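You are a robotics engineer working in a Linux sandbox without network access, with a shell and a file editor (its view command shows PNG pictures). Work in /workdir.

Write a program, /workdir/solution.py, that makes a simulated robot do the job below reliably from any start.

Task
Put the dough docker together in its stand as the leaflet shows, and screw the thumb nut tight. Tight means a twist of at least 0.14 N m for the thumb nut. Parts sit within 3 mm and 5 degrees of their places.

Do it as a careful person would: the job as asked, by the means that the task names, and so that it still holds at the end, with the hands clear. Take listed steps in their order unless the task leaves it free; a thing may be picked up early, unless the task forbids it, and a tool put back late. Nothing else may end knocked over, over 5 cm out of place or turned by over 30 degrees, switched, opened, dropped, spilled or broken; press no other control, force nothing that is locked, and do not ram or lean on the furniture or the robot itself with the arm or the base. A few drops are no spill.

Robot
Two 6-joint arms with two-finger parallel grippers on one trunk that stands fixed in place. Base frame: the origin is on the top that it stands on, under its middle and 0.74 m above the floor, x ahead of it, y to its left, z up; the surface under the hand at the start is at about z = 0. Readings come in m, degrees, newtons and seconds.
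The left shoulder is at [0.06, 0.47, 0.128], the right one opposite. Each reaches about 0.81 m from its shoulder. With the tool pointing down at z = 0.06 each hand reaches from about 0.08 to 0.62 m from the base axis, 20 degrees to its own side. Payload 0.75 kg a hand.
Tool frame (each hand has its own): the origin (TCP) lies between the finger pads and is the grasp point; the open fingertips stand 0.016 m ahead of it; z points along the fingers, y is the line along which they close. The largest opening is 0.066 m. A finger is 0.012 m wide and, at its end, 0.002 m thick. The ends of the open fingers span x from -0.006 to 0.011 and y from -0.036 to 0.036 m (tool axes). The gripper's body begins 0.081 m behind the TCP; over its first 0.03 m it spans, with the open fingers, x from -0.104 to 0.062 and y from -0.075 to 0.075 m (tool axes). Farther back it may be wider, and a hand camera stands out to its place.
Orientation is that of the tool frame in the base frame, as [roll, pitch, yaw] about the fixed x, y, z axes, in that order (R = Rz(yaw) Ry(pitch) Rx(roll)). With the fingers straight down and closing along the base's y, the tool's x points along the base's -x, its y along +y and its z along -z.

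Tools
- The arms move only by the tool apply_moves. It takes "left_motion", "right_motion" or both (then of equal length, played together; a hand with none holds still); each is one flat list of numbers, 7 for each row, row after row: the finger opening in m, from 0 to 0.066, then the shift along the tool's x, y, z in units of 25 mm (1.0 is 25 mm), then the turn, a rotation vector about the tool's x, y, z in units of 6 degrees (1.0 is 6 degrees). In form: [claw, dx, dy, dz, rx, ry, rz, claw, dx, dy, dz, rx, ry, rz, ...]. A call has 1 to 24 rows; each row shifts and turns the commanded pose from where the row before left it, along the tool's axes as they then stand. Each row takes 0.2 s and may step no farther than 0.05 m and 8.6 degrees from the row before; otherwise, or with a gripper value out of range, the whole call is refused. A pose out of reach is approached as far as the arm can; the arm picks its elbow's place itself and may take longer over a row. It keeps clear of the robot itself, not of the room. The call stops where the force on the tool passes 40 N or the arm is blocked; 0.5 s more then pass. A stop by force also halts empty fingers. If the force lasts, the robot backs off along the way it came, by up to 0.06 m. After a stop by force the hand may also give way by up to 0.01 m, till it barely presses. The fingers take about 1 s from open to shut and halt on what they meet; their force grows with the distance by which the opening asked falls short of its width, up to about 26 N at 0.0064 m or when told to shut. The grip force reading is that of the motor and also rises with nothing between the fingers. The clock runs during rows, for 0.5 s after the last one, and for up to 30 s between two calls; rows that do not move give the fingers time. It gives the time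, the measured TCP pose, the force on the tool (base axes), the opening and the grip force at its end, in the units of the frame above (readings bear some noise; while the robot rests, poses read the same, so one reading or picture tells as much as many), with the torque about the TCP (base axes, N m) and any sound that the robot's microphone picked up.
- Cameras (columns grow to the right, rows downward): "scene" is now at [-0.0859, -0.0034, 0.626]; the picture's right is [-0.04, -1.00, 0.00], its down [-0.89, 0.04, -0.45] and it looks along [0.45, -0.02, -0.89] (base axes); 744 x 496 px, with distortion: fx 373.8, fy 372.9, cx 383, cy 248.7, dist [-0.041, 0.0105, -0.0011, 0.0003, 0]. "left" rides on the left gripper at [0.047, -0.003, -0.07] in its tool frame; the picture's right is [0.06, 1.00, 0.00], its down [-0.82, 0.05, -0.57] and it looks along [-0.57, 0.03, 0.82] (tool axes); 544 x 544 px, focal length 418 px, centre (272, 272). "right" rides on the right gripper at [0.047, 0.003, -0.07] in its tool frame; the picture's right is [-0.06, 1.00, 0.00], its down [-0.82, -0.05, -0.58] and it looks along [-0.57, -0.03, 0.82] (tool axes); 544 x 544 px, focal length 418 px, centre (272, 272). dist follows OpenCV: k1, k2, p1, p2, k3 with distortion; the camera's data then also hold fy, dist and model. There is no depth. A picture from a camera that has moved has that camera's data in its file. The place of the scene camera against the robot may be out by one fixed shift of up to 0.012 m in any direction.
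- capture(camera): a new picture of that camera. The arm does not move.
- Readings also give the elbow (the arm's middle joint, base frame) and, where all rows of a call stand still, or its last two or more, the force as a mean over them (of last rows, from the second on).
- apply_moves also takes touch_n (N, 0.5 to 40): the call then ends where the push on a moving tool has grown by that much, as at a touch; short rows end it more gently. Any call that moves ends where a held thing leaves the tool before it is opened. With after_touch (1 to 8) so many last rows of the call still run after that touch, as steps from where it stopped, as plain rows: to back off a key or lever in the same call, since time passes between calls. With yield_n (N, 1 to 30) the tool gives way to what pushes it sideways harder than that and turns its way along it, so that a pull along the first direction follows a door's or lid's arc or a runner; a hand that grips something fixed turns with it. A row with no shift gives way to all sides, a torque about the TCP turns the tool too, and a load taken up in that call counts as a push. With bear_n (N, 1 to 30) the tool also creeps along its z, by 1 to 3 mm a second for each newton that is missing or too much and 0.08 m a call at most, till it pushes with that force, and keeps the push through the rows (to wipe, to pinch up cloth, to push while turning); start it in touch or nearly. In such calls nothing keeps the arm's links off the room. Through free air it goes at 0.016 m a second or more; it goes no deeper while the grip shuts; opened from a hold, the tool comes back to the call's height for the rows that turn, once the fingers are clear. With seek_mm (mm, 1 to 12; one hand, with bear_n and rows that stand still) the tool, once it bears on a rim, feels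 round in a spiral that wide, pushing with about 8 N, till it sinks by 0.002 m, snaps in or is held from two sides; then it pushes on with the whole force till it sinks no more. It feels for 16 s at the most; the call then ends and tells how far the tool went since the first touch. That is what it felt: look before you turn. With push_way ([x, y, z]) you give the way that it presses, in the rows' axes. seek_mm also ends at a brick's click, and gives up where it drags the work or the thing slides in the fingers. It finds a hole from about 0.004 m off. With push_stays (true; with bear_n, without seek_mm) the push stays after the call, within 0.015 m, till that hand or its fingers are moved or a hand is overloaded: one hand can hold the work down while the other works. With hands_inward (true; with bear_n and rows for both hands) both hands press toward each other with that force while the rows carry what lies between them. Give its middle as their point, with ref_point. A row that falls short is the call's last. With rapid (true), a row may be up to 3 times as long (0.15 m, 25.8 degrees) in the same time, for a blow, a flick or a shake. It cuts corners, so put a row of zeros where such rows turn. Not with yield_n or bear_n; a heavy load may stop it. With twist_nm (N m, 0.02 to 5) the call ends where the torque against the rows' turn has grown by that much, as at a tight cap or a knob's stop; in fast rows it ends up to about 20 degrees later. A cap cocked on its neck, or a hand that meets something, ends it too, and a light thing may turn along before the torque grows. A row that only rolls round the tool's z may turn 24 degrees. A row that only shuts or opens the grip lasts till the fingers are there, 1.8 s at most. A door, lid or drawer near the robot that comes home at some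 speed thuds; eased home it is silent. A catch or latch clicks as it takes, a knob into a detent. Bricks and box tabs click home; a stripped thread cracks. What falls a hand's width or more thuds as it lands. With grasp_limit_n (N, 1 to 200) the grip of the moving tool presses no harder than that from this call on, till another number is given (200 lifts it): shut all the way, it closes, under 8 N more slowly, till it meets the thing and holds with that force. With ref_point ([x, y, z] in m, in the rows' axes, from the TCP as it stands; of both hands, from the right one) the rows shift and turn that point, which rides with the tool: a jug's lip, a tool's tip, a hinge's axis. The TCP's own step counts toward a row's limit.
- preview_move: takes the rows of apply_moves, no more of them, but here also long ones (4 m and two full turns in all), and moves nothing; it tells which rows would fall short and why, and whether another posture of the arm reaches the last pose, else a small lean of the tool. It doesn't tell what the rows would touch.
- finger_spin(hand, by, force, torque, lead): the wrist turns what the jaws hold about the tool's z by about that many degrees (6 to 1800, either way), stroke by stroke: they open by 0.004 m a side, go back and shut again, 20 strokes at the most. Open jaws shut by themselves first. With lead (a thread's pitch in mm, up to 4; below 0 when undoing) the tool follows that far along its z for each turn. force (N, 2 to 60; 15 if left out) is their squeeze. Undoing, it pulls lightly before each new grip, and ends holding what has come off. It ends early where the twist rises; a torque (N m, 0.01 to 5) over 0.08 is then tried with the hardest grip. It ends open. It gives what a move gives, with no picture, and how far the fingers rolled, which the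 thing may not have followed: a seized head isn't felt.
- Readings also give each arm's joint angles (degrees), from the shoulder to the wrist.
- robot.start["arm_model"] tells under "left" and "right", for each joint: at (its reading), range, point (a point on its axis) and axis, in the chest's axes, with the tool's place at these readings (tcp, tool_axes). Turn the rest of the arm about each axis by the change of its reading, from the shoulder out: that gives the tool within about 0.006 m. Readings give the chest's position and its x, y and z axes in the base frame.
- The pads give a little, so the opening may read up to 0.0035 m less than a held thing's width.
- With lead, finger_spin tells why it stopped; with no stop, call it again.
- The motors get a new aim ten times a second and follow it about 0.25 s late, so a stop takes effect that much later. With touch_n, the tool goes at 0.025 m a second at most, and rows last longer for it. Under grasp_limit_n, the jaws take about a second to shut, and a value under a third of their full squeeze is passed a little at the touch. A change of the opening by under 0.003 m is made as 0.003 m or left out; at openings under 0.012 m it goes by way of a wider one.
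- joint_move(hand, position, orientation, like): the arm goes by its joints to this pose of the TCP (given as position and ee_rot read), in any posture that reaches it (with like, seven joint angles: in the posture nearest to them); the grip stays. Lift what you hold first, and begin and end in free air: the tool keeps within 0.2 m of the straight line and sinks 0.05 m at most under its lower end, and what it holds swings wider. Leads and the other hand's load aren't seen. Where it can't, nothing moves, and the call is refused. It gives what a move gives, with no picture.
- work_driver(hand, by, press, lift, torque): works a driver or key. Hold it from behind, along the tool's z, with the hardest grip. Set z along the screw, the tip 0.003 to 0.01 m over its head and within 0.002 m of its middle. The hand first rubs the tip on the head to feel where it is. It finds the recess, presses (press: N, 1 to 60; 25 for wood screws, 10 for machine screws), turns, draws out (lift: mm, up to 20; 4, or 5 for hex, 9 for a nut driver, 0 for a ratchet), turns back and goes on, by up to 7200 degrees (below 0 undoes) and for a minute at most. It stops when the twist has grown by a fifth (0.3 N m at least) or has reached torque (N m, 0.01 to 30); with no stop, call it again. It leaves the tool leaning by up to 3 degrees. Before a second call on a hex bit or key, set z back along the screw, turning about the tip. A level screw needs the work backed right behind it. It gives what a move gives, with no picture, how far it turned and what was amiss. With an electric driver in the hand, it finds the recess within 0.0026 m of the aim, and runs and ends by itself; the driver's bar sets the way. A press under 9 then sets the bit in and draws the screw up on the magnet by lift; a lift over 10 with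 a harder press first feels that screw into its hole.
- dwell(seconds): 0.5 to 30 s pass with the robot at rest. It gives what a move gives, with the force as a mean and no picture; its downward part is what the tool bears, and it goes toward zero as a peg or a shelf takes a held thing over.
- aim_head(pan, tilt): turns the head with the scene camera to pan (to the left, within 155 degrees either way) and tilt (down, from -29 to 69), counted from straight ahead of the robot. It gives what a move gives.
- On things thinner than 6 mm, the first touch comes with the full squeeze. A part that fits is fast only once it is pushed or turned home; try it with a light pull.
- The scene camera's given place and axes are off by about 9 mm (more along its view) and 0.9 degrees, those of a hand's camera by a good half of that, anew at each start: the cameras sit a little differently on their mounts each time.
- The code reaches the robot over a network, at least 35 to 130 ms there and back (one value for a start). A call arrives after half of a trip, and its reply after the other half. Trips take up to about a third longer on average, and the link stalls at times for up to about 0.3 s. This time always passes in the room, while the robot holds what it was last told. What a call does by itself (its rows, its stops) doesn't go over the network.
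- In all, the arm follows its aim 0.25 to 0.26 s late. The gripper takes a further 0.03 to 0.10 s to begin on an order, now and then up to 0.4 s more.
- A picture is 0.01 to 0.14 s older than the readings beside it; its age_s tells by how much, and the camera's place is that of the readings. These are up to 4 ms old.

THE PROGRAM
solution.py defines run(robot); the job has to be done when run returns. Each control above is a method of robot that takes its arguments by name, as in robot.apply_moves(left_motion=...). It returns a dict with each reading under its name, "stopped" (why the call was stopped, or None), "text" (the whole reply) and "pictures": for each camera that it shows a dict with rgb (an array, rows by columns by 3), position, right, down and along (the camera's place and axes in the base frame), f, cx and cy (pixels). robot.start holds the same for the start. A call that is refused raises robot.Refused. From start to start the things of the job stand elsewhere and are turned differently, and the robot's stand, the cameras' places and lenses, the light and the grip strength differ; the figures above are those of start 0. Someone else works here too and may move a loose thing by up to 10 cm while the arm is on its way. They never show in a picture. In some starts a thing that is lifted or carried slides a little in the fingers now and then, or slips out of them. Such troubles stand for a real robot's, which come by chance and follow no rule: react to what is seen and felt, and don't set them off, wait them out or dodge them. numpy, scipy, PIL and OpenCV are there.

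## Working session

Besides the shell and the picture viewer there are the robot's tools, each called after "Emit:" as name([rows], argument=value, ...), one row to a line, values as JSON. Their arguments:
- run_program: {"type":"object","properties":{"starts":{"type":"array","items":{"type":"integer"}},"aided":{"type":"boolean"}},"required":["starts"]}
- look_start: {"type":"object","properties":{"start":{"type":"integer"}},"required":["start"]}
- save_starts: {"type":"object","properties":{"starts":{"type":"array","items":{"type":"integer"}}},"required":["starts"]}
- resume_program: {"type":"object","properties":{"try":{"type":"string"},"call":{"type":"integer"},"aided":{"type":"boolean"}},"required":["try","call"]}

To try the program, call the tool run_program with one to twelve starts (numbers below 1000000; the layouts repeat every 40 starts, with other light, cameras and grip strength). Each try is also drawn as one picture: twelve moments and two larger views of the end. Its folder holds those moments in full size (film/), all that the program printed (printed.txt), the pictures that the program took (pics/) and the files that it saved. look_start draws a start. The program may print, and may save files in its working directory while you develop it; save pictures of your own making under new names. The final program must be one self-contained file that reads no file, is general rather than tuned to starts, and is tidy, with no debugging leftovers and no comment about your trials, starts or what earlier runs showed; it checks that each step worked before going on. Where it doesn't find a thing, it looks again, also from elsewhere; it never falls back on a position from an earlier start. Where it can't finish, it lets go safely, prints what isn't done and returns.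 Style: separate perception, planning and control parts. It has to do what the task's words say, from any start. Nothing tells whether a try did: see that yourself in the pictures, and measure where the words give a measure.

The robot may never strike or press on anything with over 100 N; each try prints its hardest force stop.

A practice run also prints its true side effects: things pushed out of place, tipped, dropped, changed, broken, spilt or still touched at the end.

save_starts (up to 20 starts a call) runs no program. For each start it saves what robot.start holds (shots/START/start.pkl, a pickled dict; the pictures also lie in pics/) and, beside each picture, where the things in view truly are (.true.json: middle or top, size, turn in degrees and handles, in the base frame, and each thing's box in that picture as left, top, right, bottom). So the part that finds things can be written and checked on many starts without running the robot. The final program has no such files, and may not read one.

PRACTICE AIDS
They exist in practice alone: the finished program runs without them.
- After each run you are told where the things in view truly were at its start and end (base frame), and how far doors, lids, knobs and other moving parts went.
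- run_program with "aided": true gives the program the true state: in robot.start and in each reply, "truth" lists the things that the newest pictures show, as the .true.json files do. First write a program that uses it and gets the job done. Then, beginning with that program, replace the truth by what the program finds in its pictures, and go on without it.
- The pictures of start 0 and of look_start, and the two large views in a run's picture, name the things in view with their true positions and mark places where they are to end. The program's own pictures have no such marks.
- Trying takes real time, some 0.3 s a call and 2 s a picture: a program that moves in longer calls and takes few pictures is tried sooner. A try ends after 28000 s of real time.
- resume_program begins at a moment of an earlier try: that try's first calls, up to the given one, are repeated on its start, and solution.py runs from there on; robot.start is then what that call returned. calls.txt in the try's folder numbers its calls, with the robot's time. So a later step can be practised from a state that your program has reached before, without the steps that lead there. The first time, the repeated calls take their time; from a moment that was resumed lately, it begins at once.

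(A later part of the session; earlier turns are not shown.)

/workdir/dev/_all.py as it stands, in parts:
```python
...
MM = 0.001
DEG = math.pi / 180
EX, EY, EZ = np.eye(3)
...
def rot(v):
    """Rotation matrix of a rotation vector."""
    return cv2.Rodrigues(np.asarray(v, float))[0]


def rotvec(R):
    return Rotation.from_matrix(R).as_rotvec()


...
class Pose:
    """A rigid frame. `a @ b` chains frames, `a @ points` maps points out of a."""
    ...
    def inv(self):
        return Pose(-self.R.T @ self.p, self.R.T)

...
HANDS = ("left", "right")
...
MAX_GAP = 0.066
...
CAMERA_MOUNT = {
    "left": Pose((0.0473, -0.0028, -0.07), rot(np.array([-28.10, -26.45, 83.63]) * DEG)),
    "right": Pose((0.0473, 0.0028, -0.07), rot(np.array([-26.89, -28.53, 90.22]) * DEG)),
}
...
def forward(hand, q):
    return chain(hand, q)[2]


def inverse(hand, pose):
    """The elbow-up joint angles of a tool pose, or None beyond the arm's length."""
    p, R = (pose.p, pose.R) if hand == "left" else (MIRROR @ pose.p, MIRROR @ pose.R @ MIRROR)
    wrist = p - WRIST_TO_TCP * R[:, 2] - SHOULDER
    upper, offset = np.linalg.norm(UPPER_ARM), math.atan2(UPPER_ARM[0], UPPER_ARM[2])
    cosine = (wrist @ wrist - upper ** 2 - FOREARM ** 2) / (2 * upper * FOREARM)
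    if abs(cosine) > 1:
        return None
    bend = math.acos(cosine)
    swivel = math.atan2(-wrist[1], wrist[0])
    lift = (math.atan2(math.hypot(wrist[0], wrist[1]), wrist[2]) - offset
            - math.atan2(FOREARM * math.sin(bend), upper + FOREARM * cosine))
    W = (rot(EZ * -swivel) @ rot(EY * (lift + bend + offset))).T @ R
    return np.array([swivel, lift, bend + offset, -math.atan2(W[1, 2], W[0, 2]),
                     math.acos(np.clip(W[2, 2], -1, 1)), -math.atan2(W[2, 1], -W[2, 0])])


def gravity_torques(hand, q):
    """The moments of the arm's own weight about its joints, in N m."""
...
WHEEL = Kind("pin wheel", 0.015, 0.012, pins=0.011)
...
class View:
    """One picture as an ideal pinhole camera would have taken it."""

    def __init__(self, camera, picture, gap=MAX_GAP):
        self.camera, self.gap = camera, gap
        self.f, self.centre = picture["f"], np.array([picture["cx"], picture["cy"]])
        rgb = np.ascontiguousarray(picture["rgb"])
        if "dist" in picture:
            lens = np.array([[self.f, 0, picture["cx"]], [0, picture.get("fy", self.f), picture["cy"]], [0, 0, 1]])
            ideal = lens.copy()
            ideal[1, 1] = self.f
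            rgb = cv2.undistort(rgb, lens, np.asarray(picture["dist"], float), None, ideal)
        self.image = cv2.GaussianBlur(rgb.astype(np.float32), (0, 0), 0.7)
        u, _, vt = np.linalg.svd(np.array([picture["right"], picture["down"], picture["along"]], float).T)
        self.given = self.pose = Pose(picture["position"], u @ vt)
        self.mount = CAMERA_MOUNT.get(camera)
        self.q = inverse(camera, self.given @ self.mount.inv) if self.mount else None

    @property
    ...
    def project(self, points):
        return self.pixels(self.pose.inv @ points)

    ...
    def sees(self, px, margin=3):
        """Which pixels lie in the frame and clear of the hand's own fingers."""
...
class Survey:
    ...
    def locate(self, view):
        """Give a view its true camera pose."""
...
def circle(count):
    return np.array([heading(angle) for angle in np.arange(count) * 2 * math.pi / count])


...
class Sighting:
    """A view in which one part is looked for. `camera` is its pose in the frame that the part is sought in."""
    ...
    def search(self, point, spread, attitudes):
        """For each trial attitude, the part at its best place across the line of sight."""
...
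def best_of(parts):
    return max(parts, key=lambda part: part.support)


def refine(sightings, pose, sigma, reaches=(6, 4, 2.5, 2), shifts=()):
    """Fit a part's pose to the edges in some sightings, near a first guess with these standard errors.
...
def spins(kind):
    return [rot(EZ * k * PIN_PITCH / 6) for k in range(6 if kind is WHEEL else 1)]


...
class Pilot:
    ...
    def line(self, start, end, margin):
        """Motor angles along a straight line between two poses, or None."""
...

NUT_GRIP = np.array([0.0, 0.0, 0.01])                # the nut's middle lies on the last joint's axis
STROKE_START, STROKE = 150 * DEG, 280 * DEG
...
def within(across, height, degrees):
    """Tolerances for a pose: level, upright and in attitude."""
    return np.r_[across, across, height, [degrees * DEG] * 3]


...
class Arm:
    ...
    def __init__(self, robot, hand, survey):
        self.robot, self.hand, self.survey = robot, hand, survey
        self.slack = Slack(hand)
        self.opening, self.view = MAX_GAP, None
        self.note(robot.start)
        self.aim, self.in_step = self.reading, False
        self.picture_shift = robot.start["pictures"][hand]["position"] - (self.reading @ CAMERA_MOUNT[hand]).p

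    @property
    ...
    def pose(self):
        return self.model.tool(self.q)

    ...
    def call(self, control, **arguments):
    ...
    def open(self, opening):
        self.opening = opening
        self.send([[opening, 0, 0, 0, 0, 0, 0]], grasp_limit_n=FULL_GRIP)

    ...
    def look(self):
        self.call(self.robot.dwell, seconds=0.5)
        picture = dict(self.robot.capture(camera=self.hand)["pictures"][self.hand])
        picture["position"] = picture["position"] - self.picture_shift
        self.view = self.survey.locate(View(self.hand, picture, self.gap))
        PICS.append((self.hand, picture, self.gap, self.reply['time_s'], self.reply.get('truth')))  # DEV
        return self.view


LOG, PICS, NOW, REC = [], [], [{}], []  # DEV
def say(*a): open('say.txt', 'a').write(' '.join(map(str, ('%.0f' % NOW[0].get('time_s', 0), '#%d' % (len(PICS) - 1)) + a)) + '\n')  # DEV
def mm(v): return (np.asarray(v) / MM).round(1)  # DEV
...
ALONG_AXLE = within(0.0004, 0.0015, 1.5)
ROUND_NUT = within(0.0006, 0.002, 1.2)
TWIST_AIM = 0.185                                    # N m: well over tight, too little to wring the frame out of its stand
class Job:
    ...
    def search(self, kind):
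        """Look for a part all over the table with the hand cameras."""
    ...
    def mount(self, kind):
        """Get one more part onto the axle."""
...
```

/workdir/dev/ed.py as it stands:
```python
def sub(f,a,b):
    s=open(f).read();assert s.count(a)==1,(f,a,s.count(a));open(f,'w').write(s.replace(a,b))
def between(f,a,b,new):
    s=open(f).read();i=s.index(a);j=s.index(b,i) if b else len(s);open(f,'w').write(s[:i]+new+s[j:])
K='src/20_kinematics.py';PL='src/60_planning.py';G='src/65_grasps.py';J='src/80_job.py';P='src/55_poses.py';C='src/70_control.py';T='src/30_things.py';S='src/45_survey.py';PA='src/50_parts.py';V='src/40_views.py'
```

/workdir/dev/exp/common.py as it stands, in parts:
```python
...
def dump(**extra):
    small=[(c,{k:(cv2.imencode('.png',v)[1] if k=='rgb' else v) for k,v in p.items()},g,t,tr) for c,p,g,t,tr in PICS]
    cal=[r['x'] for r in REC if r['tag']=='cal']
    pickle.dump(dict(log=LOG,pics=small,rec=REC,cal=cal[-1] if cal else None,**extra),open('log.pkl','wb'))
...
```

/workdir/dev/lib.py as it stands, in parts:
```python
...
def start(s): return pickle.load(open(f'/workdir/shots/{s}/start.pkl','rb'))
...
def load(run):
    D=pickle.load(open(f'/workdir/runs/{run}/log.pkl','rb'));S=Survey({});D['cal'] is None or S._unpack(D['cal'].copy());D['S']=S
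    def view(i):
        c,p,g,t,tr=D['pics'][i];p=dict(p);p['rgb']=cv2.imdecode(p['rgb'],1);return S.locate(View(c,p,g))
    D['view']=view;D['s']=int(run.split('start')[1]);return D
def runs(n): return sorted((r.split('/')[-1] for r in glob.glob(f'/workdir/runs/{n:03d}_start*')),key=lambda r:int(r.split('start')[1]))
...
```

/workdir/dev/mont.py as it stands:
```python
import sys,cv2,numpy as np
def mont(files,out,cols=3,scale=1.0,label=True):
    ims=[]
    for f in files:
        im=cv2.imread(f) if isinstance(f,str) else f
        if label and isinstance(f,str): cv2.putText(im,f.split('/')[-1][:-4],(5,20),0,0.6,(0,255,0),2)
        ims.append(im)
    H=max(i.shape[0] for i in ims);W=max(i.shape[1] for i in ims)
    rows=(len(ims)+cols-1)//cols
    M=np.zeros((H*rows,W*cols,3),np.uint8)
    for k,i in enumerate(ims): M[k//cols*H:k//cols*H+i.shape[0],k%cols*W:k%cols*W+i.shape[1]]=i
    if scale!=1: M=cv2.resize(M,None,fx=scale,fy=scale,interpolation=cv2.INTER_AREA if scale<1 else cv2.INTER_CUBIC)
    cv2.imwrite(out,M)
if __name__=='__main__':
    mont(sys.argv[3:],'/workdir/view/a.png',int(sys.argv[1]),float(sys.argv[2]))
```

```bash
cd /workdir/dev; sed -n 95,252p src/55_poses.py; grep -h " cal " ../runs/028*/say.txt | cut -d' ' -f4- | tr '\n' ' '
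```

```text
        for outline, image in ((silhouette, self.signal), (face_lines, self.view.image)):
            points, tangents = outline(self.kind, frame.inv.p)
            px, normals = edge_normals(self.view, frame, points, tangents)
            keep = self.view.sees(px)
            edges, strength = find_edges(image, px[keep], normals[keep], reach)
            strong = strength > self.faint
            found.append((points[keep][strong], edges[strong], normals[keep][strong]))
            count += keep.sum()
        return *(np.vstack(column) for column in zip(*found)), count

    def knurling(self, pose):
        """From -1 to 1, how well lines along the nut's axis show on its side."""
        frame = self.camera.inv @ pose
        points = (circle(96)[:, None] * NUT.hub + np.linspace(-0.007, 0.004, 6)[:, None] * EZ).reshape(-1, 3)
        px, normals = edge_normals(self.view, frame, points, EZ)
        weights = np.maximum(0, np.sum(unit(points * (1, 1, 0)) * unit(frame.inv.p - points), axis=1) - 0.12) * self.view.sees(px)
        x, y = normals.T
        return weights @ np.sum(sample(self.grain, px) * np.c_[x * x - y * y, 2 * x * y], axis=1) / (weights.sum() + 10)

    def contradicts(self, pose):
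        """Whether the nut shows a hole where this pose has its dome, or none where it has its hole."""
        frame = self.camera.inv @ pose
        facing = unit(frame.inv.p)[2]
        spokes = BORE_RIM[:, None] * np.linspace(0.003, 0.01, 15)[:, None] + EZ * math.copysign(NUT.height / 2, facing)
        shades = np.log(sample(self.view.image, self.view.pixels(frame @ spokes)) + 15)
        steps = np.linalg.norm(np.diff(shades, axis=1), axis=2)
        shows_hole = np.median(steps[:, :6].max(axis=1)) > 3.5 * np.median(steps[:, 8:].max(axis=1))
        return abs(facing) > 0.35 and shows_hole != (facing < 0)

    def credit(self, pose):
        """A factor for the support of a pose: the shiny nut has so many edges that they alone do not settle it."""
        if self.kind is not NUT:
            return 1.0
        return (1 + 0.8 * np.clip(self.knurling(pose), -0.4, 0.3)) * (0.6 if self.contradicts(pose) else 1)

    def search(self, point, spread, attitudes):
        """For each trial attitude, the part at its best place across the line of sight."""
        depth = (self.camera.inv @ point)[2]
        scale = self.view.f / depth
        steps = np.arange(-spread, spread + 1e-4, 0.0011) * scale
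        shifts = np.array(list(itertools.product(steps, steps)))
        blurred = cv2.GaussianBlur(self.signal, (0, 0), 0.0003 * scale)
        cap, results = 12 * self.faint, []
        for attitude in attitudes:
            frame = self.camera.inv @ Pose(point, attitude)
            outlines = [outline(self.kind, frame.inv.p) for outline in (silhouette, face_lines)[:1 + (self.kind is NUT)]]
            px, normals = edge_normals(self.view, frame, *(np.vstack(column) for column in zip(*outlines)))
            keep = self.view.sees(px)

            def fall(distance):
                inner, outer = ((px + side * distance * scale * normals)[keep] + shifts[:, None] for side in (-1, 1))
                return sample(blurred, inner) - sample(blurred, outer)

            step = np.linalg.norm(2 * fall(0.0007) - fall(0.0014), axis=2) if self.kind is NUT else fall(0.0008)
            scores = np.clip(step, -cap, cap).sum(1) / (keep.sum() + 8) / cap
            shift = self.camera.R[:, :2] @ shifts[scores.argmax()] / scale
            results.append(Part(self.kind, Pose(point + shift, attitude), scores.max()))
        return results


def best_of(parts):
    return max(parts, key=lambda part: part.support)


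def refine(sightings, pose, sigma, reaches=(6, 4, 2.5, 2), shifts=()):
    """Fit a part's pose to the edges in some sightings, near a first guess with these standard errors.

    All sightings but the last may be shifted a little, so that the answer suits the hand where it now is.
    """
    x = np.r_[np.zeros(6), np.ravel(shifts)]
    sigma = np.r_[sigma, np.full(len(x) - 6, 0.0015)]

    def placed(trial, k):
        shift = sightings[k].camera.R[:, :2] @ np.r_[trial[6:], 0, 0][2 * k:2 * k + 2]
        return pose.nudged(trial[:6]).shifted(shift)

    def residuals(trial):
        return np.concatenate([np.sum((s.view.pixels((s.camera.inv @ placed(trial, k)) @ points) - edges) * normals, 1)
                               for k, (s, (points, edges, normals, _)) in enumerate(zip(sightings, matches))])

    for reach in reaches:
        matches = [s.edges(placed(x, k), reach) for k, s in enumerate(sightings)]
        for _ in range(2):
            x = least_squares_step(residuals, x, sigma / 3, scale=max(0.6, reach / 4))
    fits = np.split(np.exp(-residuals(x) ** 2 / 1.5), np.cumsum([len(match[0]) for match in matches])[:-1])
    supports = [s.credit(placed(x, k)) * (fits[k].sum() + 1e-3) / (matches[k][3] + 3) for k, s in enumerate(sightings)]
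    return Part(sightings[0].kind, pose.nudged(x[:6]), 1 / np.mean(1 / np.array(supports)))


def spins(kind):
    return [rot(EZ * k * PIN_PITCH / 6) for k in range(6 if kind is WHEEL else 1)]


def trial_attitudes(kind):
    tilts = {WHEEL: (22, 40), NUT: (22, 40, 62, 90, 118, 145, 172)}.get(kind, (22, 40, 62, 90))
    axes = [np.eye(3)] + [rot(heading(turn * DEG) * tilt * DEG) for tilt in tilts for turn in range(0, 360, 30)]
    return [axis @ spin for axis in axes for spin in spins(kind)]


LOOSE = np.r_[[20 * DEG] * 3, 0.008, 0.008, 0.003]
LYING_FLAT = np.r_[0.01 * DEG, 0.01 * DEG, 10 * DEG, 0.008, 0.008, 0.0003]


def fit_to_sights(sightings, hits, sigma, height=None):
    """Refine a pose from where each sighting's search hit on it: where their lines of sight cross, or at a given height."""
    sights = [unit(hit.pose.p - s.camera.p) for s, hit in zip(sightings, hits)]
    point, way = hits[-1].pose.p, sights[-1]

    def shifts_at(centre):
        return np.array([np.cross(sight, np.cross(hit.pose.p - centre, sight)) @ s.camera.R[:, :2]
                         for s, hit, sight in zip(sightings[:-1], hits, sights)]).ravel()

    slope = shifts_at(point + way) - shifts_at(point)
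    along = -slope @ shifts_at(point) / (slope @ slope + 0.03) if height is None else (height - point[2]) / way[2]
    centre = point + along * way
    return refine(sightings, Pose(centre, hits[-1].pose.R), sigma, shifts=shifts_at(centre))


def measure_part(views, kind, point):
    """The pose of a part that lies within some millimetres of a point."""
    sightings = [Sighting(view, kind) for view in views]
    searches = (s.search(point, 0.014, trial_attitudes(kind)) for s in sightings)
    ranked = sorted(zip(*searches), key=lambda hits: -sum(hit.support for hit in hits))
    part = best_of(fit_to_sights(sightings, hits, LOOSE) for hits in ranked[:8 if kind is WHEEL else 24])
    if kind is not NUT and part.tilt > math.pi / 2:
        part.pose = part.pose @ TURNED_OVER
    level = next(hits for hits in ranked if hits[0].tilt < FLAT)
    flat = best_of(fit_to_sights(sightings, level, LYING_FLAT, floor + kind.height / 2) for floor in (0, BOARD_HEIGHT))
    if part.tilt < FLAT or flat.support > (0.8 if part.tilt < 2 * FLAT else 0.93) * part.support:
        return Part(kind, flat.pose, max(flat.support, part.support))
    return part


def find_again(view, part):
    """A part's pose from one more view, close by. Its size in the picture tells how far off it is."""
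    sightings = [Sighting(view, part.kind)]
    tilt = 0.01 * DEG if part.tilt < FLAT else 2 * DEG
    sigma = np.r_[tilt, tilt, 4 * DEG, 0.003, 0.003, 0.002]
    guesses = part.pose, sightings[0].search(part.pose.p, 0.009, [part.pose.R])[0].pose
    return best_of(refine(sightings, pose, sigma, (10, 6, 4, 2.5, 2)) for pose in guesses)


def find_held(view, before):
    """The part between the fingers, in the tool's frame. It may have slid or swung round since it lay there before."""
    sightings = [Sighting(view, before.kind, view.mount)]
    sigma = np.r_[[5 * DEG] * 3, [0.002] * 3]
    swings = sorted(range(-66, 67, 6), key=abs) if before.kind is NUT else (0, -10, 10, -20, 20)
    slid, *swung = sightings[0].search(before.pose.p, 0.006, [rot(EY * swing * DEG) @ before.pose.R for swing in swings])
    held, other = (best_of(refine(sightings, guess.pose, sigma, reaches) for guess in guesses
                           for reaches in ((10, 6, 4, 2.5, 2), (6, 4, 4, 2.5, 2))) for guesses in ((before, slid), swung))
    return other if other.support > 1.25 * held.support else held


def fits_gap(kind, gap):
    """Whether the fingers' opening is that of a sound grip across a part."""
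    return -0.004 < gap - 2 * kind.radius < 0.0015


{'left': 0.94, 'right': 0.95} 18 {'left': 0.95, 'right': 0.95} 18 {'left': 0.96, 'right': 0.95} 18 {'left': 0.86, 'right': 0.9} 18 {'left': 0.91, 'right': 0.93} 18 {'left': 0.85, 'right': 0.96} 18 {'left': 0.85, 'right': 0.93} 18 {'left': 0.93, 'right': 0.91} 18 {'left': 0.91, 'right': 0.94} 18 {'left': 0.91, 'right': 0.95} 18 {'left': 0.94, 'right': 0.94} 18 
```

```bash
cd /workdir/dev; cat > t63.py <<'EOF'
from lib import *
out={}
for run in sys.argv[1:]:
    D=load(run);rows=[];tags={r['pic']:r['tag'] for r in D['rec']}
    for i,(c,p,g,t,tr) in enumerate(D['pics']):
        if c!='left' or not tr or tags.get(i) in('held','tip','stack','nut'): continue
        v=D['view'](i)
        L=[l for l in D['log'] if l[0]=='left' and l[1]<=t];dirs=np.zeros(6)
        for l in L[-6:]:
            ch=l[5]-l[2];dirs=np.where(abs(ch)>0.3*DEG,np.sign(ch),dirs)
        for x in tr:
            if x['name']!='pin wheel' or x['tilt']>1 or abs(x['centre'][2]-0.014)>0.0006: continue
            P=Pose(x['centre'],rot(EZ*x['yaw']*DEG));inc=v.pose.inv@P.p
            if inc[2]<0.05 or inc[2]>0.3 or not v.sees(v.project(P@(0.028*circle(12)))).all(): continue
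            s=Sighting(v,WHEEL);h=best_of(s.search(P.p,0.008,[P.R@k for k in spins(WHEEL)]))
            f=refine([s],h.pose,np.r_[0.3*DEG,0.3*DEG,4*DEG,0.01,0.01,0.02],(8,5,3,2,2))
            if f.support>0.5: rows.append(dict(i=i,q=v.q,true=P.p,inc=v.pose.inv@f.pose.p,err=f.pose.p-P.p,dirs=dirs,tag=tags.get(i),s=f.support))
    out[run]=rows
    E=np.array([r['err'] for r in rows]);print(run,len(rows),'mean',mm(E.mean(0)),'sd',mm(E.std(0)))
    if len(sys.argv)==2:
        for r in rows: print(r['i'],r['tag'],(r['q']/DEG).round(),r['dirs'],mm(r['err']),'d %.0f'%(r['inc'][2]/MM),gravity_torques('left',r['q'])[3:5].round(2))
    pickle.dump(rows,open(f'/tmp/obs_{run}.pkl','wb'))
EOF
python3 t63.py 028_start414 | tr -s ' ' | head -70
```

```text
028_start414 38 mean [ 1.2 1.2 -0.8] sd [1.2 1.6 2.7]
0 None [ 58. 1. 110. -2. 64. -161.] [ 1. 1. 1. -1. -1. -1.] [2. 0.1 1. ] d 287 [-0.01 -0.03]
0 None [ 58. 1. 110. -2. 64. -161.] [ 1. 1. 1. -1. -1. -1.] [ 2.8 -1.7 3.4] d 294 [-0.01 -0.03]
2 None [ 65. -29. 143. -27. 58. -102.] [-1. -1. 1. -1. -1. 1.] [0.3 1.8 0.4] d 196 [0.15 0.03]
4 None [ -7. -4. 118. 35. 96. 47.] [-1. -1. 1. 1. 1. 1.] [4.2 3.6 5.3] d 282 [-0.28 -0.26]
4 None [ -7. -4. 118. 35. 96. 47.] [-1. -1. 1. 1. 1. 1.] [1.7 4.2 3.1] d 266 [-0.28 -0.26]
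5 None [ 32. -21. 151. 65. 35. 82.] [ 1. -1. 1. 1. -1. 1.] [ 2.1 -2.2 0.4] d 167 [-0.22 -0.05]
6 None [ 15. -35. 131. 24. 74. 111.] [-1. -1. -1. -1. 1. 1.] [0.9 2.7 4.2] d 268 [-0.17 0.07]
7 None [ 73. -28. 127. 20. 65. 127.] [ 1. 1. -1. -1. -1. 1.] [2.3 0.9 2.6] d 274 [-0.13 0.11]
7 None [ 73. -28. 127. 20. 65. 127.] [ 1. 1. -1. -1. -1. 1.] [ 1.6 -0.7 5.3] d 288 [-0.13 0.11]
7 None [ 73. -28. 127. 20. 65. 127.] [ 1. 1. -1. -1. -1. 1.] [-0.8 -0.1 4.1] d 292 [-0.13 0.11]
33 None [ 48. 1. 121. 3. 77. 5.] [ 1. 1. 1. 1. -1. 1.] [ 1.3 0.5 -1.5] d 152 [-0.02 -0.12]
34 inspect [ 43. -14. 135. 11. 63. -125.] [-1. -1. 1. 1. -1. -1.] [0.3 0.3 0.4] d 277 [-0.15 -0.09]
34 inspect [ 43. -14. 135. 11. 63. -125.] [-1. -1. 1. 1. -1. -1.] [-0.9 0.7 0.2] d 144 [-0.15 -0.09]
35 again [ 63. -23. 149. -16. 44. -122.] [ 1. -1. 1. -1. -1. 1.] [-0.1 2.9 -1.9] d 134 [0.05 0.05]
44 None [ 55. 15. 102. 5. 82. 11.] [ 1. 1. 1. 1. -1. 1.] [ 1.8 1.1 -2.4] d 148 [-0.04 -0.13]
45 inspect [ 52. -2. 123. 12. 59. -96.] [-1. -1. 1. 1. -1. -1.] [ 0.6 0.2 -2.9] d 205 [-0.17 -0.01]
45 inspect [ 52. -2. 123. 12. 59. -96.] [-1. -1. 1. 1. -1. -1.] [-0.2 0.2 -2. ] d 144 [-0.17 -0.01]
46 again [ 71. 0. 126. -19. 54. -84.] [ 1. 1. 1. -1. -1. 1.] [ 2. 2.5 -5.1] d 162 [ 0.07 -0.01]
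46 again [ 71. 0. 126. -19. 54. -84.] [ 1. 1. 1. -1. -1. 1.] [ 0.3 2.8 -3.6] d 132 [ 0.07 -0.01]
54 None [ 58. -1. 125. 25. 55. 82.] [ 1. 1. 1. 1. -1. 1.] [ 2.3 2.5 -3.4] d 149 [-0.12 -0.01]
55 inspect [ 72. -5. 126. 7. 49. -34.] [ 1. -1. 1. -1. -1. -1.] [ 1.7 -0.7 -3.4] d 146 [-0.08 0.17]
56 again [ 68. 12. 110. 10. 71. 33.] [-1. 1. -1. 1. 1. 1.] [ 3.1 1.3 -3.6] d 137 [-0.05 -0.06]
58 None [ 71. -13. 138. 11. 72. 24.] [ 1. -1. 1. 1. -1. 1.] [ 1.6 1.3 -0.2] d 146 [-0.06 -0.11]
59 inspect [ 74. -29. 148. 11. 64. -113.] [ 1. -1. 1. 1. -1. -1.] [-1.2 1.4 0.9] d 141 [-0.16 -0.07]
60 again [ 68. -14. 143. 15. 67. 31.] [-1. 1. -1. 1. 1. 1.] [ 1.2 2.1 -1. ] d 134 [-0.08 -0.12]
75 None [ 53. 15. 103. 11. 79. 28.] [ 1. 1. 1. 1. -1. 1.] [ 3. 1.7 -2.7] d 148 [-0.07 -0.12]
76 inspect [ 56. -0. 120. 12. 59. -92.] [ 1. -1. 1. 1. -1. -1.] [ 0.6 0.9 -1.7] d 144 [-0.17 -0. ]
77 again [ 73. 1. 126. -19. 51. -95.] [ 1. 1. 1. -1. -1. -1.] [ 0.8 3.1 -4.1] d 130 [0.06 0. ]
84 None [ 71. 4. 123. 25. 75. 37.] [ 1. 1. 1. 1. -1. 1.] [ 2.8 1.9 -2.9] d 148 [-0.16 -0.2 ]
85 inspect [ 51. -13. 154. 59. 56. 46.] [-1. -1. 1. 1. -1. 1.] [-0.5 1.9 -3.1] d 147 [-0.24 -0.25]
86 again [ 70. -5. 138. 35. 59. 54.] [ 1. 1. -1. -1. 1. 1.] [ 1.7 2.6 -3.3] d 135 [-0.17 -0.13]
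89 None [ 62. 2. 120. 8. 76. 18.] [ 1. 1. 1. 1. -1. 1.] [ 2.1 1. -1.6] d 150 [-0.05 -0.12]
90 inspect [ 62. -13. 135. 12. 60. -106.] [-1. -1. 1. 1. -1. -1.] [-0.1 1.1 -0.3] d 141 [-0.16 -0.04]
91 again [ 69. 1. 126. 2. 68. 6.] [ 1. 1. -1. -1. 1. 1.] [ 1.9 1.1 -2.6] d 133 [-0.01 -0.07]
102 inspect [ 54. -9. 130. 54. 39. 94.] [-1. -1. 1. 1. -1. -1.] [ 1.2 -2.9 0.3] d 203 [-0.23 0.04]
118 None [ 52. 13. 106. -2. 81. -9.] [ 1. 1. 1. -1. -1. -1.] [ 1.5 1.5 -2.8] d 145 [ 0.01 -0.13]
119 inspect [ 43. -1. 122. 11. 64. -124.] [-1. -1. 1. 1. -1. -1.] [-0.7 1.8 -1.6] d 140 [-0.15 -0.1 ]
120 again [ 60. -7. 134. -18. 46. -108.] [ 1. -1. 1. -1. -1. 1.] [-0. 4. -3.5] d 133 [0.06 0.03]
```

```bash
cd /workdir/runs; grep -E "grasp|again|settle|gap .* expect|left the tool|met board" -A1 028_start414/say.txt | grep -v "^--\|=====\|at axle\|stack\|  tip\|hover" | cut -c1-100 | tr -s ' ' | sed -n '8,200p' | awk '{k=$3} k=="settle"{s=$0;n++;next} {if(s!=""){print "   (" n ") " s;s="";n=0} print}' | cut -d' ' -f2- | head -80
```

```text
  (2) 134 #25 settle [-0.3 -0.3 0.5 0.6 -0.3 -0.1]
#30 grasp True 66.0 [ 60. 22. 89. -9. 86. 153.]
#31 again [-2.2 1.7 -0.3] s0.75
  (2) 177 #31 settle [ 0.7 -0. 0.5 0. 1.4 0.4]
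#31 gap 49.2 expect p[ 3. -0.7 14.4] lean 9.1 roll -1.4 s0.00
#31 SETBACK the left arm was stopped: stopped in row 1 (left hand): the held thing left the tool
#34 grasp True 66.0 [ 62. -23. 149. -16. 44. -124.]
#35 again [ 1. 2.3 -1.3] s0.71
  (3) 206 #35 settle [ 0.4 0. -0.5 -0.4 0.2 0.4]
#35 gap 49.6 expect p[ 3.7 -0.1 13.3] lean 15.1 roll -0.4 s0.00
#36 held p[ 8.3 -0.3 16.4] lean 16.9 roll 0.8 s0.69 gap 49.2
  (5) 243 #39 settle [ 0. 0. -0.1 0.2 0.2 -0.3]
#45 grasp True 66.0 [ 69. 0. 126. -18. 54. -85.]
#46 again [-0.1 1.9 -2.4] s0.71
  (3) 288 #46 settle [-0. 0.4 0.2 -0.5 0.7 0.5]
#46 gap 50.0 expect p[ 3.5 -0.4 12.6] lean 15.8 roll -0.3 s0.00
#47 held p[ 7.8 -0. 16.3] lean 16.9 roll 1.0 s0.72 gap 49.6
#49 SETBACK the left arm was stopped: stopped in row 2 (left hand): the held thing left the tool
#55 grasp True 66.0 [ 67. 11. 110. 10. 71. 33.]
#56 again [ 0.9 0.2 -2.2] s0.70
  (5) 350 #56 settle [ 0.2 0.8 0.1 0.1 -1.3 -0.2]
#56 gap 49.6 expect p[ 3.7 0.8 12.7] lean 16.1 roll -0.7 s0.00
#56 SETBACK the left arm was stopped: stopped in row 1 (left hand): the held thing left the tool
#59 grasp True 66.0 [ 68. -14. 143. 15. 68. 31.]
#60 again [ 2.7 0.7 -0.7] s0.67
  (3) 382 #60 settle [ 0.6 -0.3 0.3 -0.1 -1.1 -0.2]
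#60 gap 50.0 expect p[ 2.8 0. 12.3] lean 22.0 roll -0.4 s0.00
#61 held p[ 1.8 0.1 12.7] lean 21.5 roll -1.5 s0.70 gap 49.6
  (5) 412 #65 settle [-0.4 0.2 -3.9 0. 0.3 -0. ]
#65 SETBACK the left arm was stopped: stopped in row 1 (left hand): the held thing left the tool
#71 grasp True 66.0 [ 75. 6. 107. 15. 61. 108.]
#72 again [ 0.7 -0. -3.4] s0.76
  (1) 458 #72 settle [-0.5 -0.2 -0.6 -0.3 0.2 0.1]
#72 gap 49.6 expect p[ 3.8 0.2 13.6] lean 14.6 roll 0.1 s0.00
#73 held p[ 0.2 -4.9 15.1] lean 17.7 roll -6.3 s0.63 gap 39.6
  (1) 471 #73 settle [ 0.2 -0. 0.2 0.4 0.3 -0.3]
#76 grasp True 66.0 [ 72. 1. 126. -19. 51. -96.]
#77 again [-0.2 1.6 -2.4] s0.69
  (2) 494 #77 settle [-0. -0.1 0.2 -0. 0.3 0.1]
#77 gap 50.0 expect p[ 3.4 0.1 12.5] lean 15.3 roll -0.0 s0.00
#78 held p[ 8.4 -0. 16.4] lean 16.5 roll 1.3 s0.73 gap 49.6
  (5) 510 #79 settle [-1. -0.5 -1.8 -1. -0.2 -0.3]
#79 SETBACK the left arm was stopped: stopped in row 1 (left hand): the held thing left the tool
#85 grasp False 62.0 [ 69. -5. 138. 35. 60. 54.]
#86 again [ 1.2 -0. -2.4] s0.72
  (2) 553 #86 settle [ 0.2 1. -0.6 -0.1 -0.4 0.4]
#86 gap 51.4 expect p[ 2.4 0.9 13.7] lean 30.4 roll 0.1 s0.00
#87 held p[-0.3 -0.1 13.1] lean 30.4 roll -1.3 s0.73 gap 51.1
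  (1) 562 #87 settle [ 1.6 0.5 -0.2 0.4 0.2 -0.1]
#90 grasp True 66.0 [ 68. 0. 126. 2. 68. 6.]
#91 again [ 1.7 0.1 -1.9] s0.73
  (1) 586 #91 settle [-0.4 0. 0.3 -0.2 -0.1 -0.1]
#91 gap 50.0 expect p[ 3.8 -0.4 12.4] lean 15.2 roll 0.0 s0.00
#92 held p[ 5.7 0.1 13.2] lean 14.7 roll -0.4 s0.75 gap 49.6
  (2) 619 #96 settle [ 1.2 -1.8 0.6 0.7 0.3 -0. ]
#107 grasp True 66.0 [ 58. 17. 102. -3. 65. 152.]
#108 again [-0.3 0.2 -1. ] s0.75
  (1) 692 #108 settle [ 0.8 0.1 -0.1 0.6 0.2 0. ]
#108 gap 49.6 expect p[ 3.4 -0.8 12.6] lean 15.7 roll -0.2 s0.00
#109 held p[ 7.6 -0.2 13.4] lean 15.7 roll -0.6 s0.75 gap 49.6
  (5) 729 #113 settle [1.2 0.1 0.4 0.8 0.3 0.2]
#119 grasp True 66.0 [ 59. -7. 134. -18. 46. -109.]
#120 again [ 0.2 1.8 -2.1] s0.69
  (2) 766 #120 settle [-0.6 0.8 -0.2 -0.2 0.6 -0.1]
#120 gap 50.0 expect p[ 2.9 -0.8 12.8] lean 15.6 roll -0.2 s0.00
#121 held p[ 7.5 -0. 16.5] lean 17.3 roll 1.1 s0.70 gap 49.6
```

```bash
cd /workdir/dev; cat > t64.py <<'EOF'
from lib import *
for run in runs(28)+runs(26):
    if '423' in run: continue
    D=load(run);line=run
    for h in HANDS:
        X=[]
        for i,(c,p,g,t,tr) in enumerate(D['pics']):
            if c!=h: continue
            L=[l for l in D['log'] if l[0]==h and l[1]<=t]
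            if t-L[-1][1]>1.5: continue
            u,_,vt=np.linalg.svd(np.array([p['right'],p['down'],p['along']],float).T);given=Pose(p['position'],u@vt)
            T=forward(h,L[-1][5]);X.append((T.R,given.p-(T@CAMERA_MOUNT[h]).p,rotvec((T@CAMERA_MOUNT[h]).R.T@given.R)))
        A=np.vstack([np.c_[np.eye(3),R] for R,_,_ in X]);b=np.concatenate([d for _,d,_ in X]);x=np.linalg.lstsq(A,b,rcond=None)[0]
        line+=' | %s world %s tool %s res %.1f rot %s'%(h[0],mm(x[:3]),mm(x[3:]),np.std(A@x-b)/MM,(np.mean([r for _,_,r in X],0)/DEG).round(1))
    print(' '.join(line.split()))
EOF
python3 t64.py
```

```text
028_start405 | l world [-0.2 0.1 -0.8] tool [ 0.2 -0.1 -0.8] res 0.6 rot [ 0.1 -0. 0. ] | r world [ 0.1 0.4 -0. ] tool [ 0.1 0.1 -0. ] res 0.5 rot [ 0. -0. 0.1]
028_start406 | l world [-0.5 0.1 -0.5] tool [ 0.1 -0.1 -0.2] res 0.5 rot [ 0. 0. -0.] | r world [-0.1 -0.1 -0.5] tool [ 0.3 0.1 -0.4] res 0.5 rot [ 0. 0. -0.1]
028_start412 | l world [-0.4 0.1 -1.1] tool [ 0.2 -0.2 -1.1] res 0.5 rot [0.1 0. 0. ] | r world [-0.3 0.1 -0.4] tool [ 0.1 0.1 -0.3] res 0.5 rot [ 0. -0.1 0. ]
028_start414 | l world [-3.6 -0.4 4.4] tool [-3.2 0.1 4.4] res 0.5 rot [ 0. -0. 0.] | r world [-0. 0.1 -0.5] tool [ 0.2 0.1 -0.3] res 0.5 rot [ 0.1 -0. 0. ]
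028_start415 | l world [-0.1 0. -0.6] tool [ 0.1 -0.2 -0.4] res 0.6 rot [ 0. -0. 0.] | r world [-0.1 -0.1 -0.2] tool [ 0.1 0.1 -0.2] res 0.5 rot [ 0. -0. 0.]
028_start416 | l world [-0. -0.2 -0.4] tool [ 0.1 -0.1 -0.6] res 0.5 rot [ 0. -0. 0.] | r world [-0.2 -0.1 -0.2] tool [ 0.2 0.1 -0.3] res 0.5 rot [ 0. -0. -0.]
028_start417 | l world [-0.1 -0.1 -0.7] tool [ 0.1 -0.1 -0.6] res 0.5 rot [ 0. -0. -0.] | r world [-0.2 -0. -1. ] tool [ 0.3 0.1 -0.8] res 0.6 rot [ 0. -0. -0.]
028_start420 | l world [-0.1 -0.1 -0.8] tool [ 0.3 -0.1 -0.6] res 0.5 rot [ 0. -0. -0.1] | r world [-0. -0.1 0.2] tool [0. 0. 0.1] res 0.5 rot [ 0.1 0. -0.1]
028_start421 | l world [-0.2 0.2 -0.1] tool [ 0. -0.1 -0.1] res 0.6 rot [ 0. -0. -0.] | r world [-0.9 0.2 0.1] tool [-0.5 0.1 0.5] res 0.5 rot [ 0. 0. -0.]
028_start422 | l world [ 1.3 -0. -0.2] tool [ 1.5 -0.2 -0.2] res 0.6 rot [-0. -0. -0.] | r world [-0. 0.2 -0.2] tool [ 0.1 0.1 -0.1] res 0.5 rot [ 0. -0. -0.]
028_start427 | l world [-0.3 0.2 -0.5] tool [ 0.1 -0.1 -0.6] res 0.6 rot [ 0. 0. -0.1] | r world [-0.3 0.3 -0.1] tool [ 0.2 0. -0. ] res 0.5 rot [ 0. 0. -0.1]
026_start242 | l world [ 0.2 -0.4 -0.8] tool [ 0.1 -0.1 -0.5] res 0.6 rot [ 0.1 -0.1 0.1] | r world [-0.2 0. -0.6] tool [ 0.2 0.1 -0.6] res 0.5 rot [ 0.1 -0.1 0.1]
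026_start243 | l world [-0.3 -0. -1.4] tool [ 0.4 -0. -1.4] res 0.6 rot [ 0. 0. -0.] | r world [-0.4 0.2 -1.1] tool [ 0.1 0.1 -0.7] res 0.6 rot [ 0.1 -0. 0. ]
026_start248 | l world [-0.1 -0.1 -1.2] tool [ 0.2 -0.2 -0.8] res 0.5 rot [ 0. -0. -0.1] | r world [-0.3 -0. -0.2] tool [ 0.1 0.1 -0.3] res 0.5 rot [ 0.1 0. -0.1]
026_start258 | l world [-0.1 -0.2 -0.5] tool [ 0.1 -0.1 -0.2] res 0.5 rot [ 0. -0. -0.] | r world [-0.2 -0.2 -0.1] tool [ 0.1 0.2 -0.1] res 0.6 rot [ 0. -0. 0.]
026_start259 | l world [-0.3 -0.3 -0.3] tool [ 0.1 -0.1 -0. ] res 0.6 rot [ 0. -0. -0.1] | r world [ 0. 0.1 -0.6] tool [ 0.1 0. -0.4] res 0.5 rot [ 0. 0. -0.1]
026_start266 | l world [-0.3 0.1 -1.6] tool [ 0.4 -0.1 -1.4] res 0.6 rot [-0. 0. -0.] | r world [-0.5 0.1 -0.3] tool [ 0. 0. -0.2] res 0.6 rot [ 0.1 -0. 0. ]
026_start268 | l world [-0. 0. -0.3] tool [ 0.1 -0.1 -0.2] res 0.5 rot [ 0. -0. -0.] | r world [-0.1 -0.2 -0.1] tool [ 0.1 0.1 -0.1] res 0.5 rot [ 0.1 -0. -0. ]
026_start278 | l world [-0.1 0. -0.1] tool [-0. -0.1 0.1] res 0.5 rot [ 0. -0. 0.] | r world [-0.3 -0. -0.3] tool [ 0.1 0.1 -0.3] res 0.5 rot [ 0. -0. -0.]
026_start280 | l world [-0.2 -0.2 -1.1] tool [ 0.2 -0. -0.8] res 0.5 rot [ 0. -0. 0.1] | r world [-0.2 -0.1 -0.7] tool [ 0.2 0.1 -0.5] res 0.5 rot [ 0. -0.1 0.1]
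026_start375 | l world [-0.1 0.1 -0.3] tool [ 0.2 -0.1 -0.3] res 0.5 rot [ 0. -0. 0.] | r world [ 0. -0. -0.2] tool [ 0.1 -0. 0.1] res 0.5 rot [ 0. -0. 0.1]
026_start389 | l world [-0.1 0.1 -0.1] tool [ 0.1 -0.1 -0.3] res 0.6 rot [ 0. -0. -0.] | r world [-0.4 -0.1 -0.2] tool [ 0.2 0.1 -0.2] res 0.6 rot [ 0. 0. -0.]
026_start394 | l world [-0. 0.2 -0.1] tool [ 0. -0.1 -0.1] res 0.5 rot [ 0. -0. 0.] | r world [-0. -0. -0.3] tool [ 0. 0.1 -0.1] res 0.5 rot [ 0. -0. 0.]
```

```bash
cd /workdir/dev; cat > x1.py <<'EOF'
from ed import *
sub(V,'''    """One picture as an ideal pinhole camera would have taken it."""

    def __init__(self, camera, picture, gap=MAX_GAP):
        self.camera, self.gap = camera, gap
''','''    """One picture as an ideal pinhole camera would have taken it; of a hand's, with its posture and opening."""

    def __init__(self, camera, picture, q=None, gap=MAX_GAP):
        self.camera, self.q, self.gap = camera, q, gap
''')
sub(V,'''        self.q = inverse(camera, self.given @ self.mount.inv) if self.mount else None
''','')
sub(C,'''        self.picture_shift = robot.start["pictures"][hand]["position"] - (self.reading @ CAMERA_MOUNT[hand]).p
''','')
between(C,'''        picture = dict(self.robot.capture''','''        return self.view''','''        picture = self.call(self.robot.capture, camera=self.hand)["pictures"][self.hand]
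        self.view = self.survey.locate(View(self.hand, picture, self.q, self.gap))
        PICS.append((self.hand, dict(picture, q=self.q), self.gap, self.reply['time_s'], self.reply.get('truth')))  # DEV
''')
sub(K,'''    if abs(cosine) > 1:
        return None
    bend = math.acos(cosine)
''','''    if abs(cosine) > 1.02:
        return None
    cosine = np.clip(cosine, -1, 1)                  # the reading of a stretched arm may lie just beyond
    bend = math.acos(cosine)
''')
sub(G,'''NUT_GRIP = np.array([0.0, 0.0, 0.01])                # the nut's middle lies on the last joint's axis''',
'''NUT_GRIP = np.array([0.0, 0.0, 0.013])               # on the last joint's axis, with the fingertips clear of the bush''')
sub(J,"ROUND_NUT = within(0.0006, 0.002, 1.2)","ROUND_NUT = within(0.0006, 0.0015, 1.2)")
sub('lib.py',"return S.locate(View(c,p,g))","v=View(c,p,p.get('q'),g)\n        if v.mount and v.q is None: v.q=inverse(c,v.given@v.mount.inv)\n        return S.locate(v)")
EOF
PYTHONPATH=. python3 x1.py; grep -n "View(" src/*.py; sed -n '/===== 11/,$p' ../runs/028_start412/say.txt | grep -v settle | head -24 | cut -c1-120; grep -v "settle\|down \|hover" ../runs/028_start412/say.txt | grep -B14 -A12 "SETBACK the pin wheel does" | cut -c1-110; grep -c "" ../runs/029_start417/calls.txt; cat ../runs/029_start417/pics/828_left.json | head -c 600
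```

```text
src/70_control.py:218:        self.view = self.survey.locate(View(self.hand, picture, self.q, self.gap))
src/80_job.py:77:        return View("scene", picture)
src/80_job.py:87:        view = View("scene", self.robot.start["pictures"]["scene"])
911 #141 ===== 11 thumb nut [ 207.5 -362.    14. ] s0.16 loose 1
921 #143 inspect right [ 211.  -373.9   13.1] off [  3.5 -11.9  -0.9] tilt 30 s0.87 2
927 #143   grasp True 42.0 [ 15. -16. 144.  17.  62. -49.]
928 #144   again [-0.5 -1.3  0.8] s0.82
934 #144   gap 25.6 expect p[ 3.4  0.4 12.7] lean 25.5 roll 1.1 s0.00
938 #145   held p[ 4.6  0.  13.4] lean 25.6 roll 0.7 s0.85 gap 25.0
943 #145 at axle [ 69.   5.  94.  12.  56. 156.] [array([15., 14., 50.]), array([ 6., 24., 46.])]
944 #146   held p[ 4.6  0.  13.4] lean 25.6 roll 0.5 s0.78 gap 25.0
944 #146   tip [-0.6 -0.3  0. ] 45.7
951 #146   hover [ 2.  -0.2 -3.5]
952 #146   down [ 1.9 -0.9 -0.9] [-1.8, -2.5, 5.9]
954 #146   down [ 1.8 -0.9 -0.9] [0.4, -2.5, 8.5]
954 #146   down [ 1.6 -1.  -0.9] [0.4, -1.9, 9.2]
956 #147   held p[ 4.6  0.  13.3] lean 25.9 roll 0.4 s0.75 gap 25.0
956 #147   on [-1.4  1.2  0.9]
966 #148 stack [1.  1.  0.8] s0.20 sight 31
970 #149 stack [ 3.6 -1.5 -3.5] s0.26 sight 30
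974 #150 stack [ 0.5 -0.1 -0.2] s0.24 sight 15
981 #151 COUNT [0.03]
981 #152 ===== 11 thumb nut [146.  -8.  14.] s0.03 loose 1
991 #154 inspect right [148.1 -10.    8.5] off [ 2.1 -2.  -5.5] tilt 0 s0.81 2
1033 #156 inspect left [148.2  -8.8  16.4] off [ 2.2 -0.8  2.4] tilt 0 s0.73 2
1068 #156 SETBACK neither hand can take the thumb nut
1068 #157 ===== 11 thumb nut [149.  -8.  14.] s0.04 loose 1
610 #96 ===== 9 pin wheel [ 30.5 236.5  14. ] s0.36 loose 3
619 #98 inspect left [ 29.1 237.5  11.8] off [-1.4  1.  -2.2] tilt 25 s0.83 2
622 #98   grasp False 62.0 [ 67. -12. 147.  40.  54.  53.]
623 #99   again [-0.  -0.3  0.5] s0.83
627 #99   gap 51.5 expect p[ 3.8  0.1 13.2] lean 54.0 roll 0.1 s0.00
631 #100   held p[ 4.1 -0.1 14.2] lean 52.9 roll -0.3 s0.76 gap 51.2
641 #101 ===== 9 pin wheel [144.5 250.   14. ] s0.38 loose 3
651 #103 inspect left [142.7 249.8  14.2] off [-1.8 -0.2  0.2] tilt 0 s0.73 2
655 #103   grasp True 66.0 [ 71.  -0. 128.  -0.  68.  -3.]
656 #104   again [-0.5  2.3  0.9] s0.78
662 #104   gap 50.2 expect p[ 3.9 -0.2 12.9] lean 15.1 roll -0.1 s0.00
665 #105   held p[ 4.3 -0.  13. ] lean 16.0 roll -0.8 s0.74 gap 49.9
670 #105 at axle [ 62.  10.  86.  12.  73. 136.] [array([33.,  6., 48.]), array([ 26., -23.,  46.])]
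671 #106   held p[ 7.8  0.8 15.6] lean 15.5 roll 0.3 s0.17 gap 20.8
671 #106 SETBACK the pin wheel does not sit well in the fingers
673 #106 SETBACK in recovery the left arm was stopped: stopped in row 1 (left hand): the held thing left the t
681 #107 stack [-0.1  3.1 -2.9] s0.28 sight 30
685 #108 stack [-0.1  0.4  0. ] s0.25 sight 30
689 #109 stack [ 4.   1.8 -2.3] s0.23 sight 30
696 #110 SEARCH pin wheel
777 #123 ===== 9 pin wheel [287.  22.  14.] s0.15 loose 2
788 #125 inspect left [284.6  22.2   9.8] off [-2.4  0.2 -4.2] tilt 15 s0.87 2
796 #125   grasp True 66.0 [  60.   29.   70.    9.   81. -136.]
800 #126   again [ 1.2 -0.2 -0.6] s0.82
806 #126   gap 49.9 expect p[ 4.5 -0.1 12.6] lean 10.1 roll -0.7 s0.00
810 #127   held p[ 5.  -0.  13.5] lean 10.6 roll -1.5 s0.65 gap 49.6
820 #127 at axle [ 66.  11.  84.   6.  77. 141.] [array([33., -8., 46.]), array([30., 18., 44.])]
774
{"position": [0.2063, 0.0915, 0.2336], "right": [0.7328, -0.6804, -0.0034], "down": [-0.5747, -0.6216, 0.5324], "along": [-0.3643, -0.3881, -0.8465], "f": 418.1, "cx": 272.0, "cy": 272.0, "age_s": 0.038}
```

```bash
cd /workdir/dev; sed -n '/^944 #146   tip/,/^956/p' ../runs/028_start412/say.txt; cat > t65.py <<'EOF'
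from lib import *
D=load('028_start412')
for h,t,before,goal,cmd,q,speed,n in D['log']:
    if 944<t<956: print('%.1f'%t,n,'want',((goal-before)/DEG).round(2),'lead',((cmd-goal)/DEG).round(2),'err',((q-goal)/DEG).round(2))
import re
for n in (26,28):
  for run in runs(n):
    L=open(f'/workdir/runs/{run}/say.txt').read().split('\n');H={'r':[],'l':[]};hand=None;out=[]
    for k,l in enumerate(L):
        if ' inspect ' in l: hand=l.split()[3][0]
        if 'hover' in l:
            f=lambda s:np.array(re.search(r'\[([^\]]*)\]',s)[1].split(),float)
            e=f(l);on=[m for m in L[k:k+12] if '   on ' in m]
            out.append('%s%.1f%s'%(hand,np.hypot(*e[:2]),'' if on and f(on[0])[2]<-9 else '*'))
    print(run,' '.join(out))
EOF
python3 t65.py
```

```text
944 #146   tip [-0.6 -0.3  0. ] 45.7
947 #146   settle [ 3.  -0.6 -0.3  0.3 -0.2 -0.1]
948 #146   settle [ 1.7 -1.  -0.4 -0.  -0.1 -0.1]
949 #146   settle [ 1.9 -1.2  0.  -0.1 -0.1 -0.1]
950 #146   settle [ 1.8 -1.1  0.2 -0.1 -0.2 -0.2]
951 #146   settle [ 2.  -0.5  1.2 -0.  -0.2 -0.1]
951 #146   hover [ 2.  -0.2 -3.5]
952 #146   down [ 1.9 -0.9 -0.9] [-1.8, -2.5, 5.9]
954 #146   down [ 1.8 -0.9 -0.9] [0.4, -2.5, 8.5]
954 #146   down [ 1.6 -1.  -0.9] [0.4, -1.9, 9.2]
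956 #147   held p[ 4.6  0.  13.3] lean 25.9 roll 0.4 s0.75 gap 25.0
946.4 5 want [-1.17  6.27 -6.33  0.05  0.88 -0.38] lead [ 0.49 -0.08 -1.85  0.21  0.18  0.42] err [ 0.35 -0.13  0.05  0.51 -0.28 -0.36]
947.4 2 want [-0.37  0.48  0.   -0.46  0.31  0.24] lead [ 0.36 -0.04 -1.    0.07  0.28  0.85] err [ 0.37 -0.14  0.25 -0.04 -0.25  0.3 ]
948.2 1 want [-0.32  0.    0.   -0.04 -0.11 -0.21] lead [ 0.36 -1.09 -1.    0.08 -0.05  0.54] err [ 0.17 -0.03  0.13  0.17 -0.27 -0.02]
949.0 1 want [-0.19  0.    0.   -0.09  0.11 -0.06] lead [ 0.36 -1.09 -1.    0.08  0.28  0.55] err [ 0.21 -0.02  0.13  0.15 -0.31  0.03]
949.8 1 want [-0.23  0.    0.   -0.08  0.15 -0.09] lead [ 0.36 -1.09 -1.    0.08  0.28  0.55] err [ 0.17  0.02  0.01  0.22 -0.13 -0.05]
950.6 1 want [-0.19  0.    0.   -0.17  0.12 -0.01] lead [ 0.36 -1.09 -1.    0.08  0.28  0.55] err [ 0.22 -0.05  0.22  0.08 -0.22  0.15]
951.4 1 want [-0.18  0.36  0.   -0.16  0.01 -0.15] lead [ 0.36  0.01 -1.    0.08  0.16  0.55] err [ 0.14 -0.24  0.26  0.29 -0.23 -0.03]
952.5 2 want [-0.14  0.76  0.   -0.26  0.01 -0.12] lead [ 0.36  0.01 -1.    0.08  0.16  0.56] err [ 0.14 -0.41 -0.05  0.31 -0.08  0.04]
953.5 2 want [-0.14  0.72  0.   -0.32  0.18 -0.08] lead [ 0.36  0.15 -1.    0.08  0.28  0.56] err [ 0.17 -0.74  0.02  0.2  -0.24  0.17]
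954.5 2 want [-0.16  0.72  0.   -0.22  0.21 -0.15] lead [ 0.36  0.15 -1.    0.08  0.28  0.56] err [ 0.14 -0.69 -0.04  0.23 -0.19  0.13]
026_start242 r0.2 l0.5 r2.3 l0.1 r0.9 l0.3 r0.5 l0.8 r1.9 l0.5 r1.2 r1.1*
026_start243 r0.4 l0.1 r0.2 l0.1 r0.7 l1.5 r0.2 l0.4 r2.2 l1.9 r0.4 r1.9*
026_start248 r1.1 l0.2 r0.4 l0.9 r0.3 l0.1 r0.8 l0.6 r1.9 l0.5 r0.6 r0.5*
026_start258 r0.5 l0.7 r1.2 l0.1 r2.6 l0.4 r1.1 l0.9 r0.7 l0.3 r0.5 r1.0*
026_start259 r2.1 l0.8 r0.3 l0.3 r0.2 l0.4 r0.4 l0.7 r0.0 l0.5 r1.2 r2.1*
026_start266 r0.9 l0.1 r1.2 l0.6 r0.5 l0.6 r0.4 l0.8
026_start268 r0.6 l0.3 r1.3 l0.3 r1.1 l1.1 r0.8 l0.7 r0.8 l0.9 r1.3 r1.0*
026_start278 r1.0 l0.9 r0.8 l0.3 r0.3 l0.6 r0.6 l1.3 r1.0 l1.1 r1.1 r0.2*
026_start280 r0.4 l0.6 r0.1 l0.4 r2.5 l0.8 r0.8 l0.1 r0.2 l1.2 r1.4 r1.2*
026_start375 r1.0 l1.1 r0.6 l1.1 r0.2 l0.5 r0.8 l0.7
026_start389 r0.5 l0.7 r0.6 l0.6 r0.6 l1.5 r0.1 l0.6 r0.9 l0.2 r0.2 r0.1*
026_start394 r0.5 l0.5 r0.3 l0.5 r0.5 l0.8 r0.7 l0.9 r0.7 l3.1* l0.4 r0.4 r1.0*
028_start405 r1.5 l1.5 r0.7 l1.5 r0.3 l0.6 r1.0 l0.6 r0.6 l1.5 r1.3 r0.9*
028_start406 r0.3 l0.5 r1.1 l0.3 r0.7 l1.2 r0.7 l0.6 r0.2 l1.1 r0.9 r0.6*
028_start412 r1.7 l0.9 r0.5 l1.6 r0.3 l1.1 r0.6 l0.5 r1.4 l0.7 r1.2* r0.9 r2.0*
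028_start414 r1.2 l1.1* l1.5* l0.8* l0.6* l0.4* l0.3* l1.1* l0.7*
028_start415 r0.1 l0.2 r0.2 l0.6 r0.9 l0.4 r0.1 l1.2 r0.9 l1.7 r0.9 r0.5*
028_start416 r1.1 l0.8 r1.1 l0.1 r2.8 l0.5 r0.9 l1.5 r0.9 l0.8 r0.5 r1.1*
028_start417 r0.4 l0.2 r0.4 l0.6 r1.6 l0.2 r0.9 l0.5 r2.3 l0.9 r0.9 r1.3*
028_start420 r1.4 l0.7 r0.6 l0.2 r1.2 l0.3 r1.1 l1.3 r0.8 l1.2 r0.4 r1.6*
028_start421 r0.5 l1.6 r0.1* r0.8 l0.9 r1.5 l0.7 r1.0 l1.1 r0.9 l1.4 r0.9 r1.3*
028_start422 r1.7 l0.8* r0.7 l0.6 r0.4 l0.8 r0.9 l0.5* l1.4 r1.0 l0.7 r1.0 r0.2*
028_start423 
028_start427 r0.6 l2.0 r2.5 l0.9 r0.3 l0.9 r0.9 l0.4 r0.5 l0.1 r0.5 r0.6* l1.5*
```

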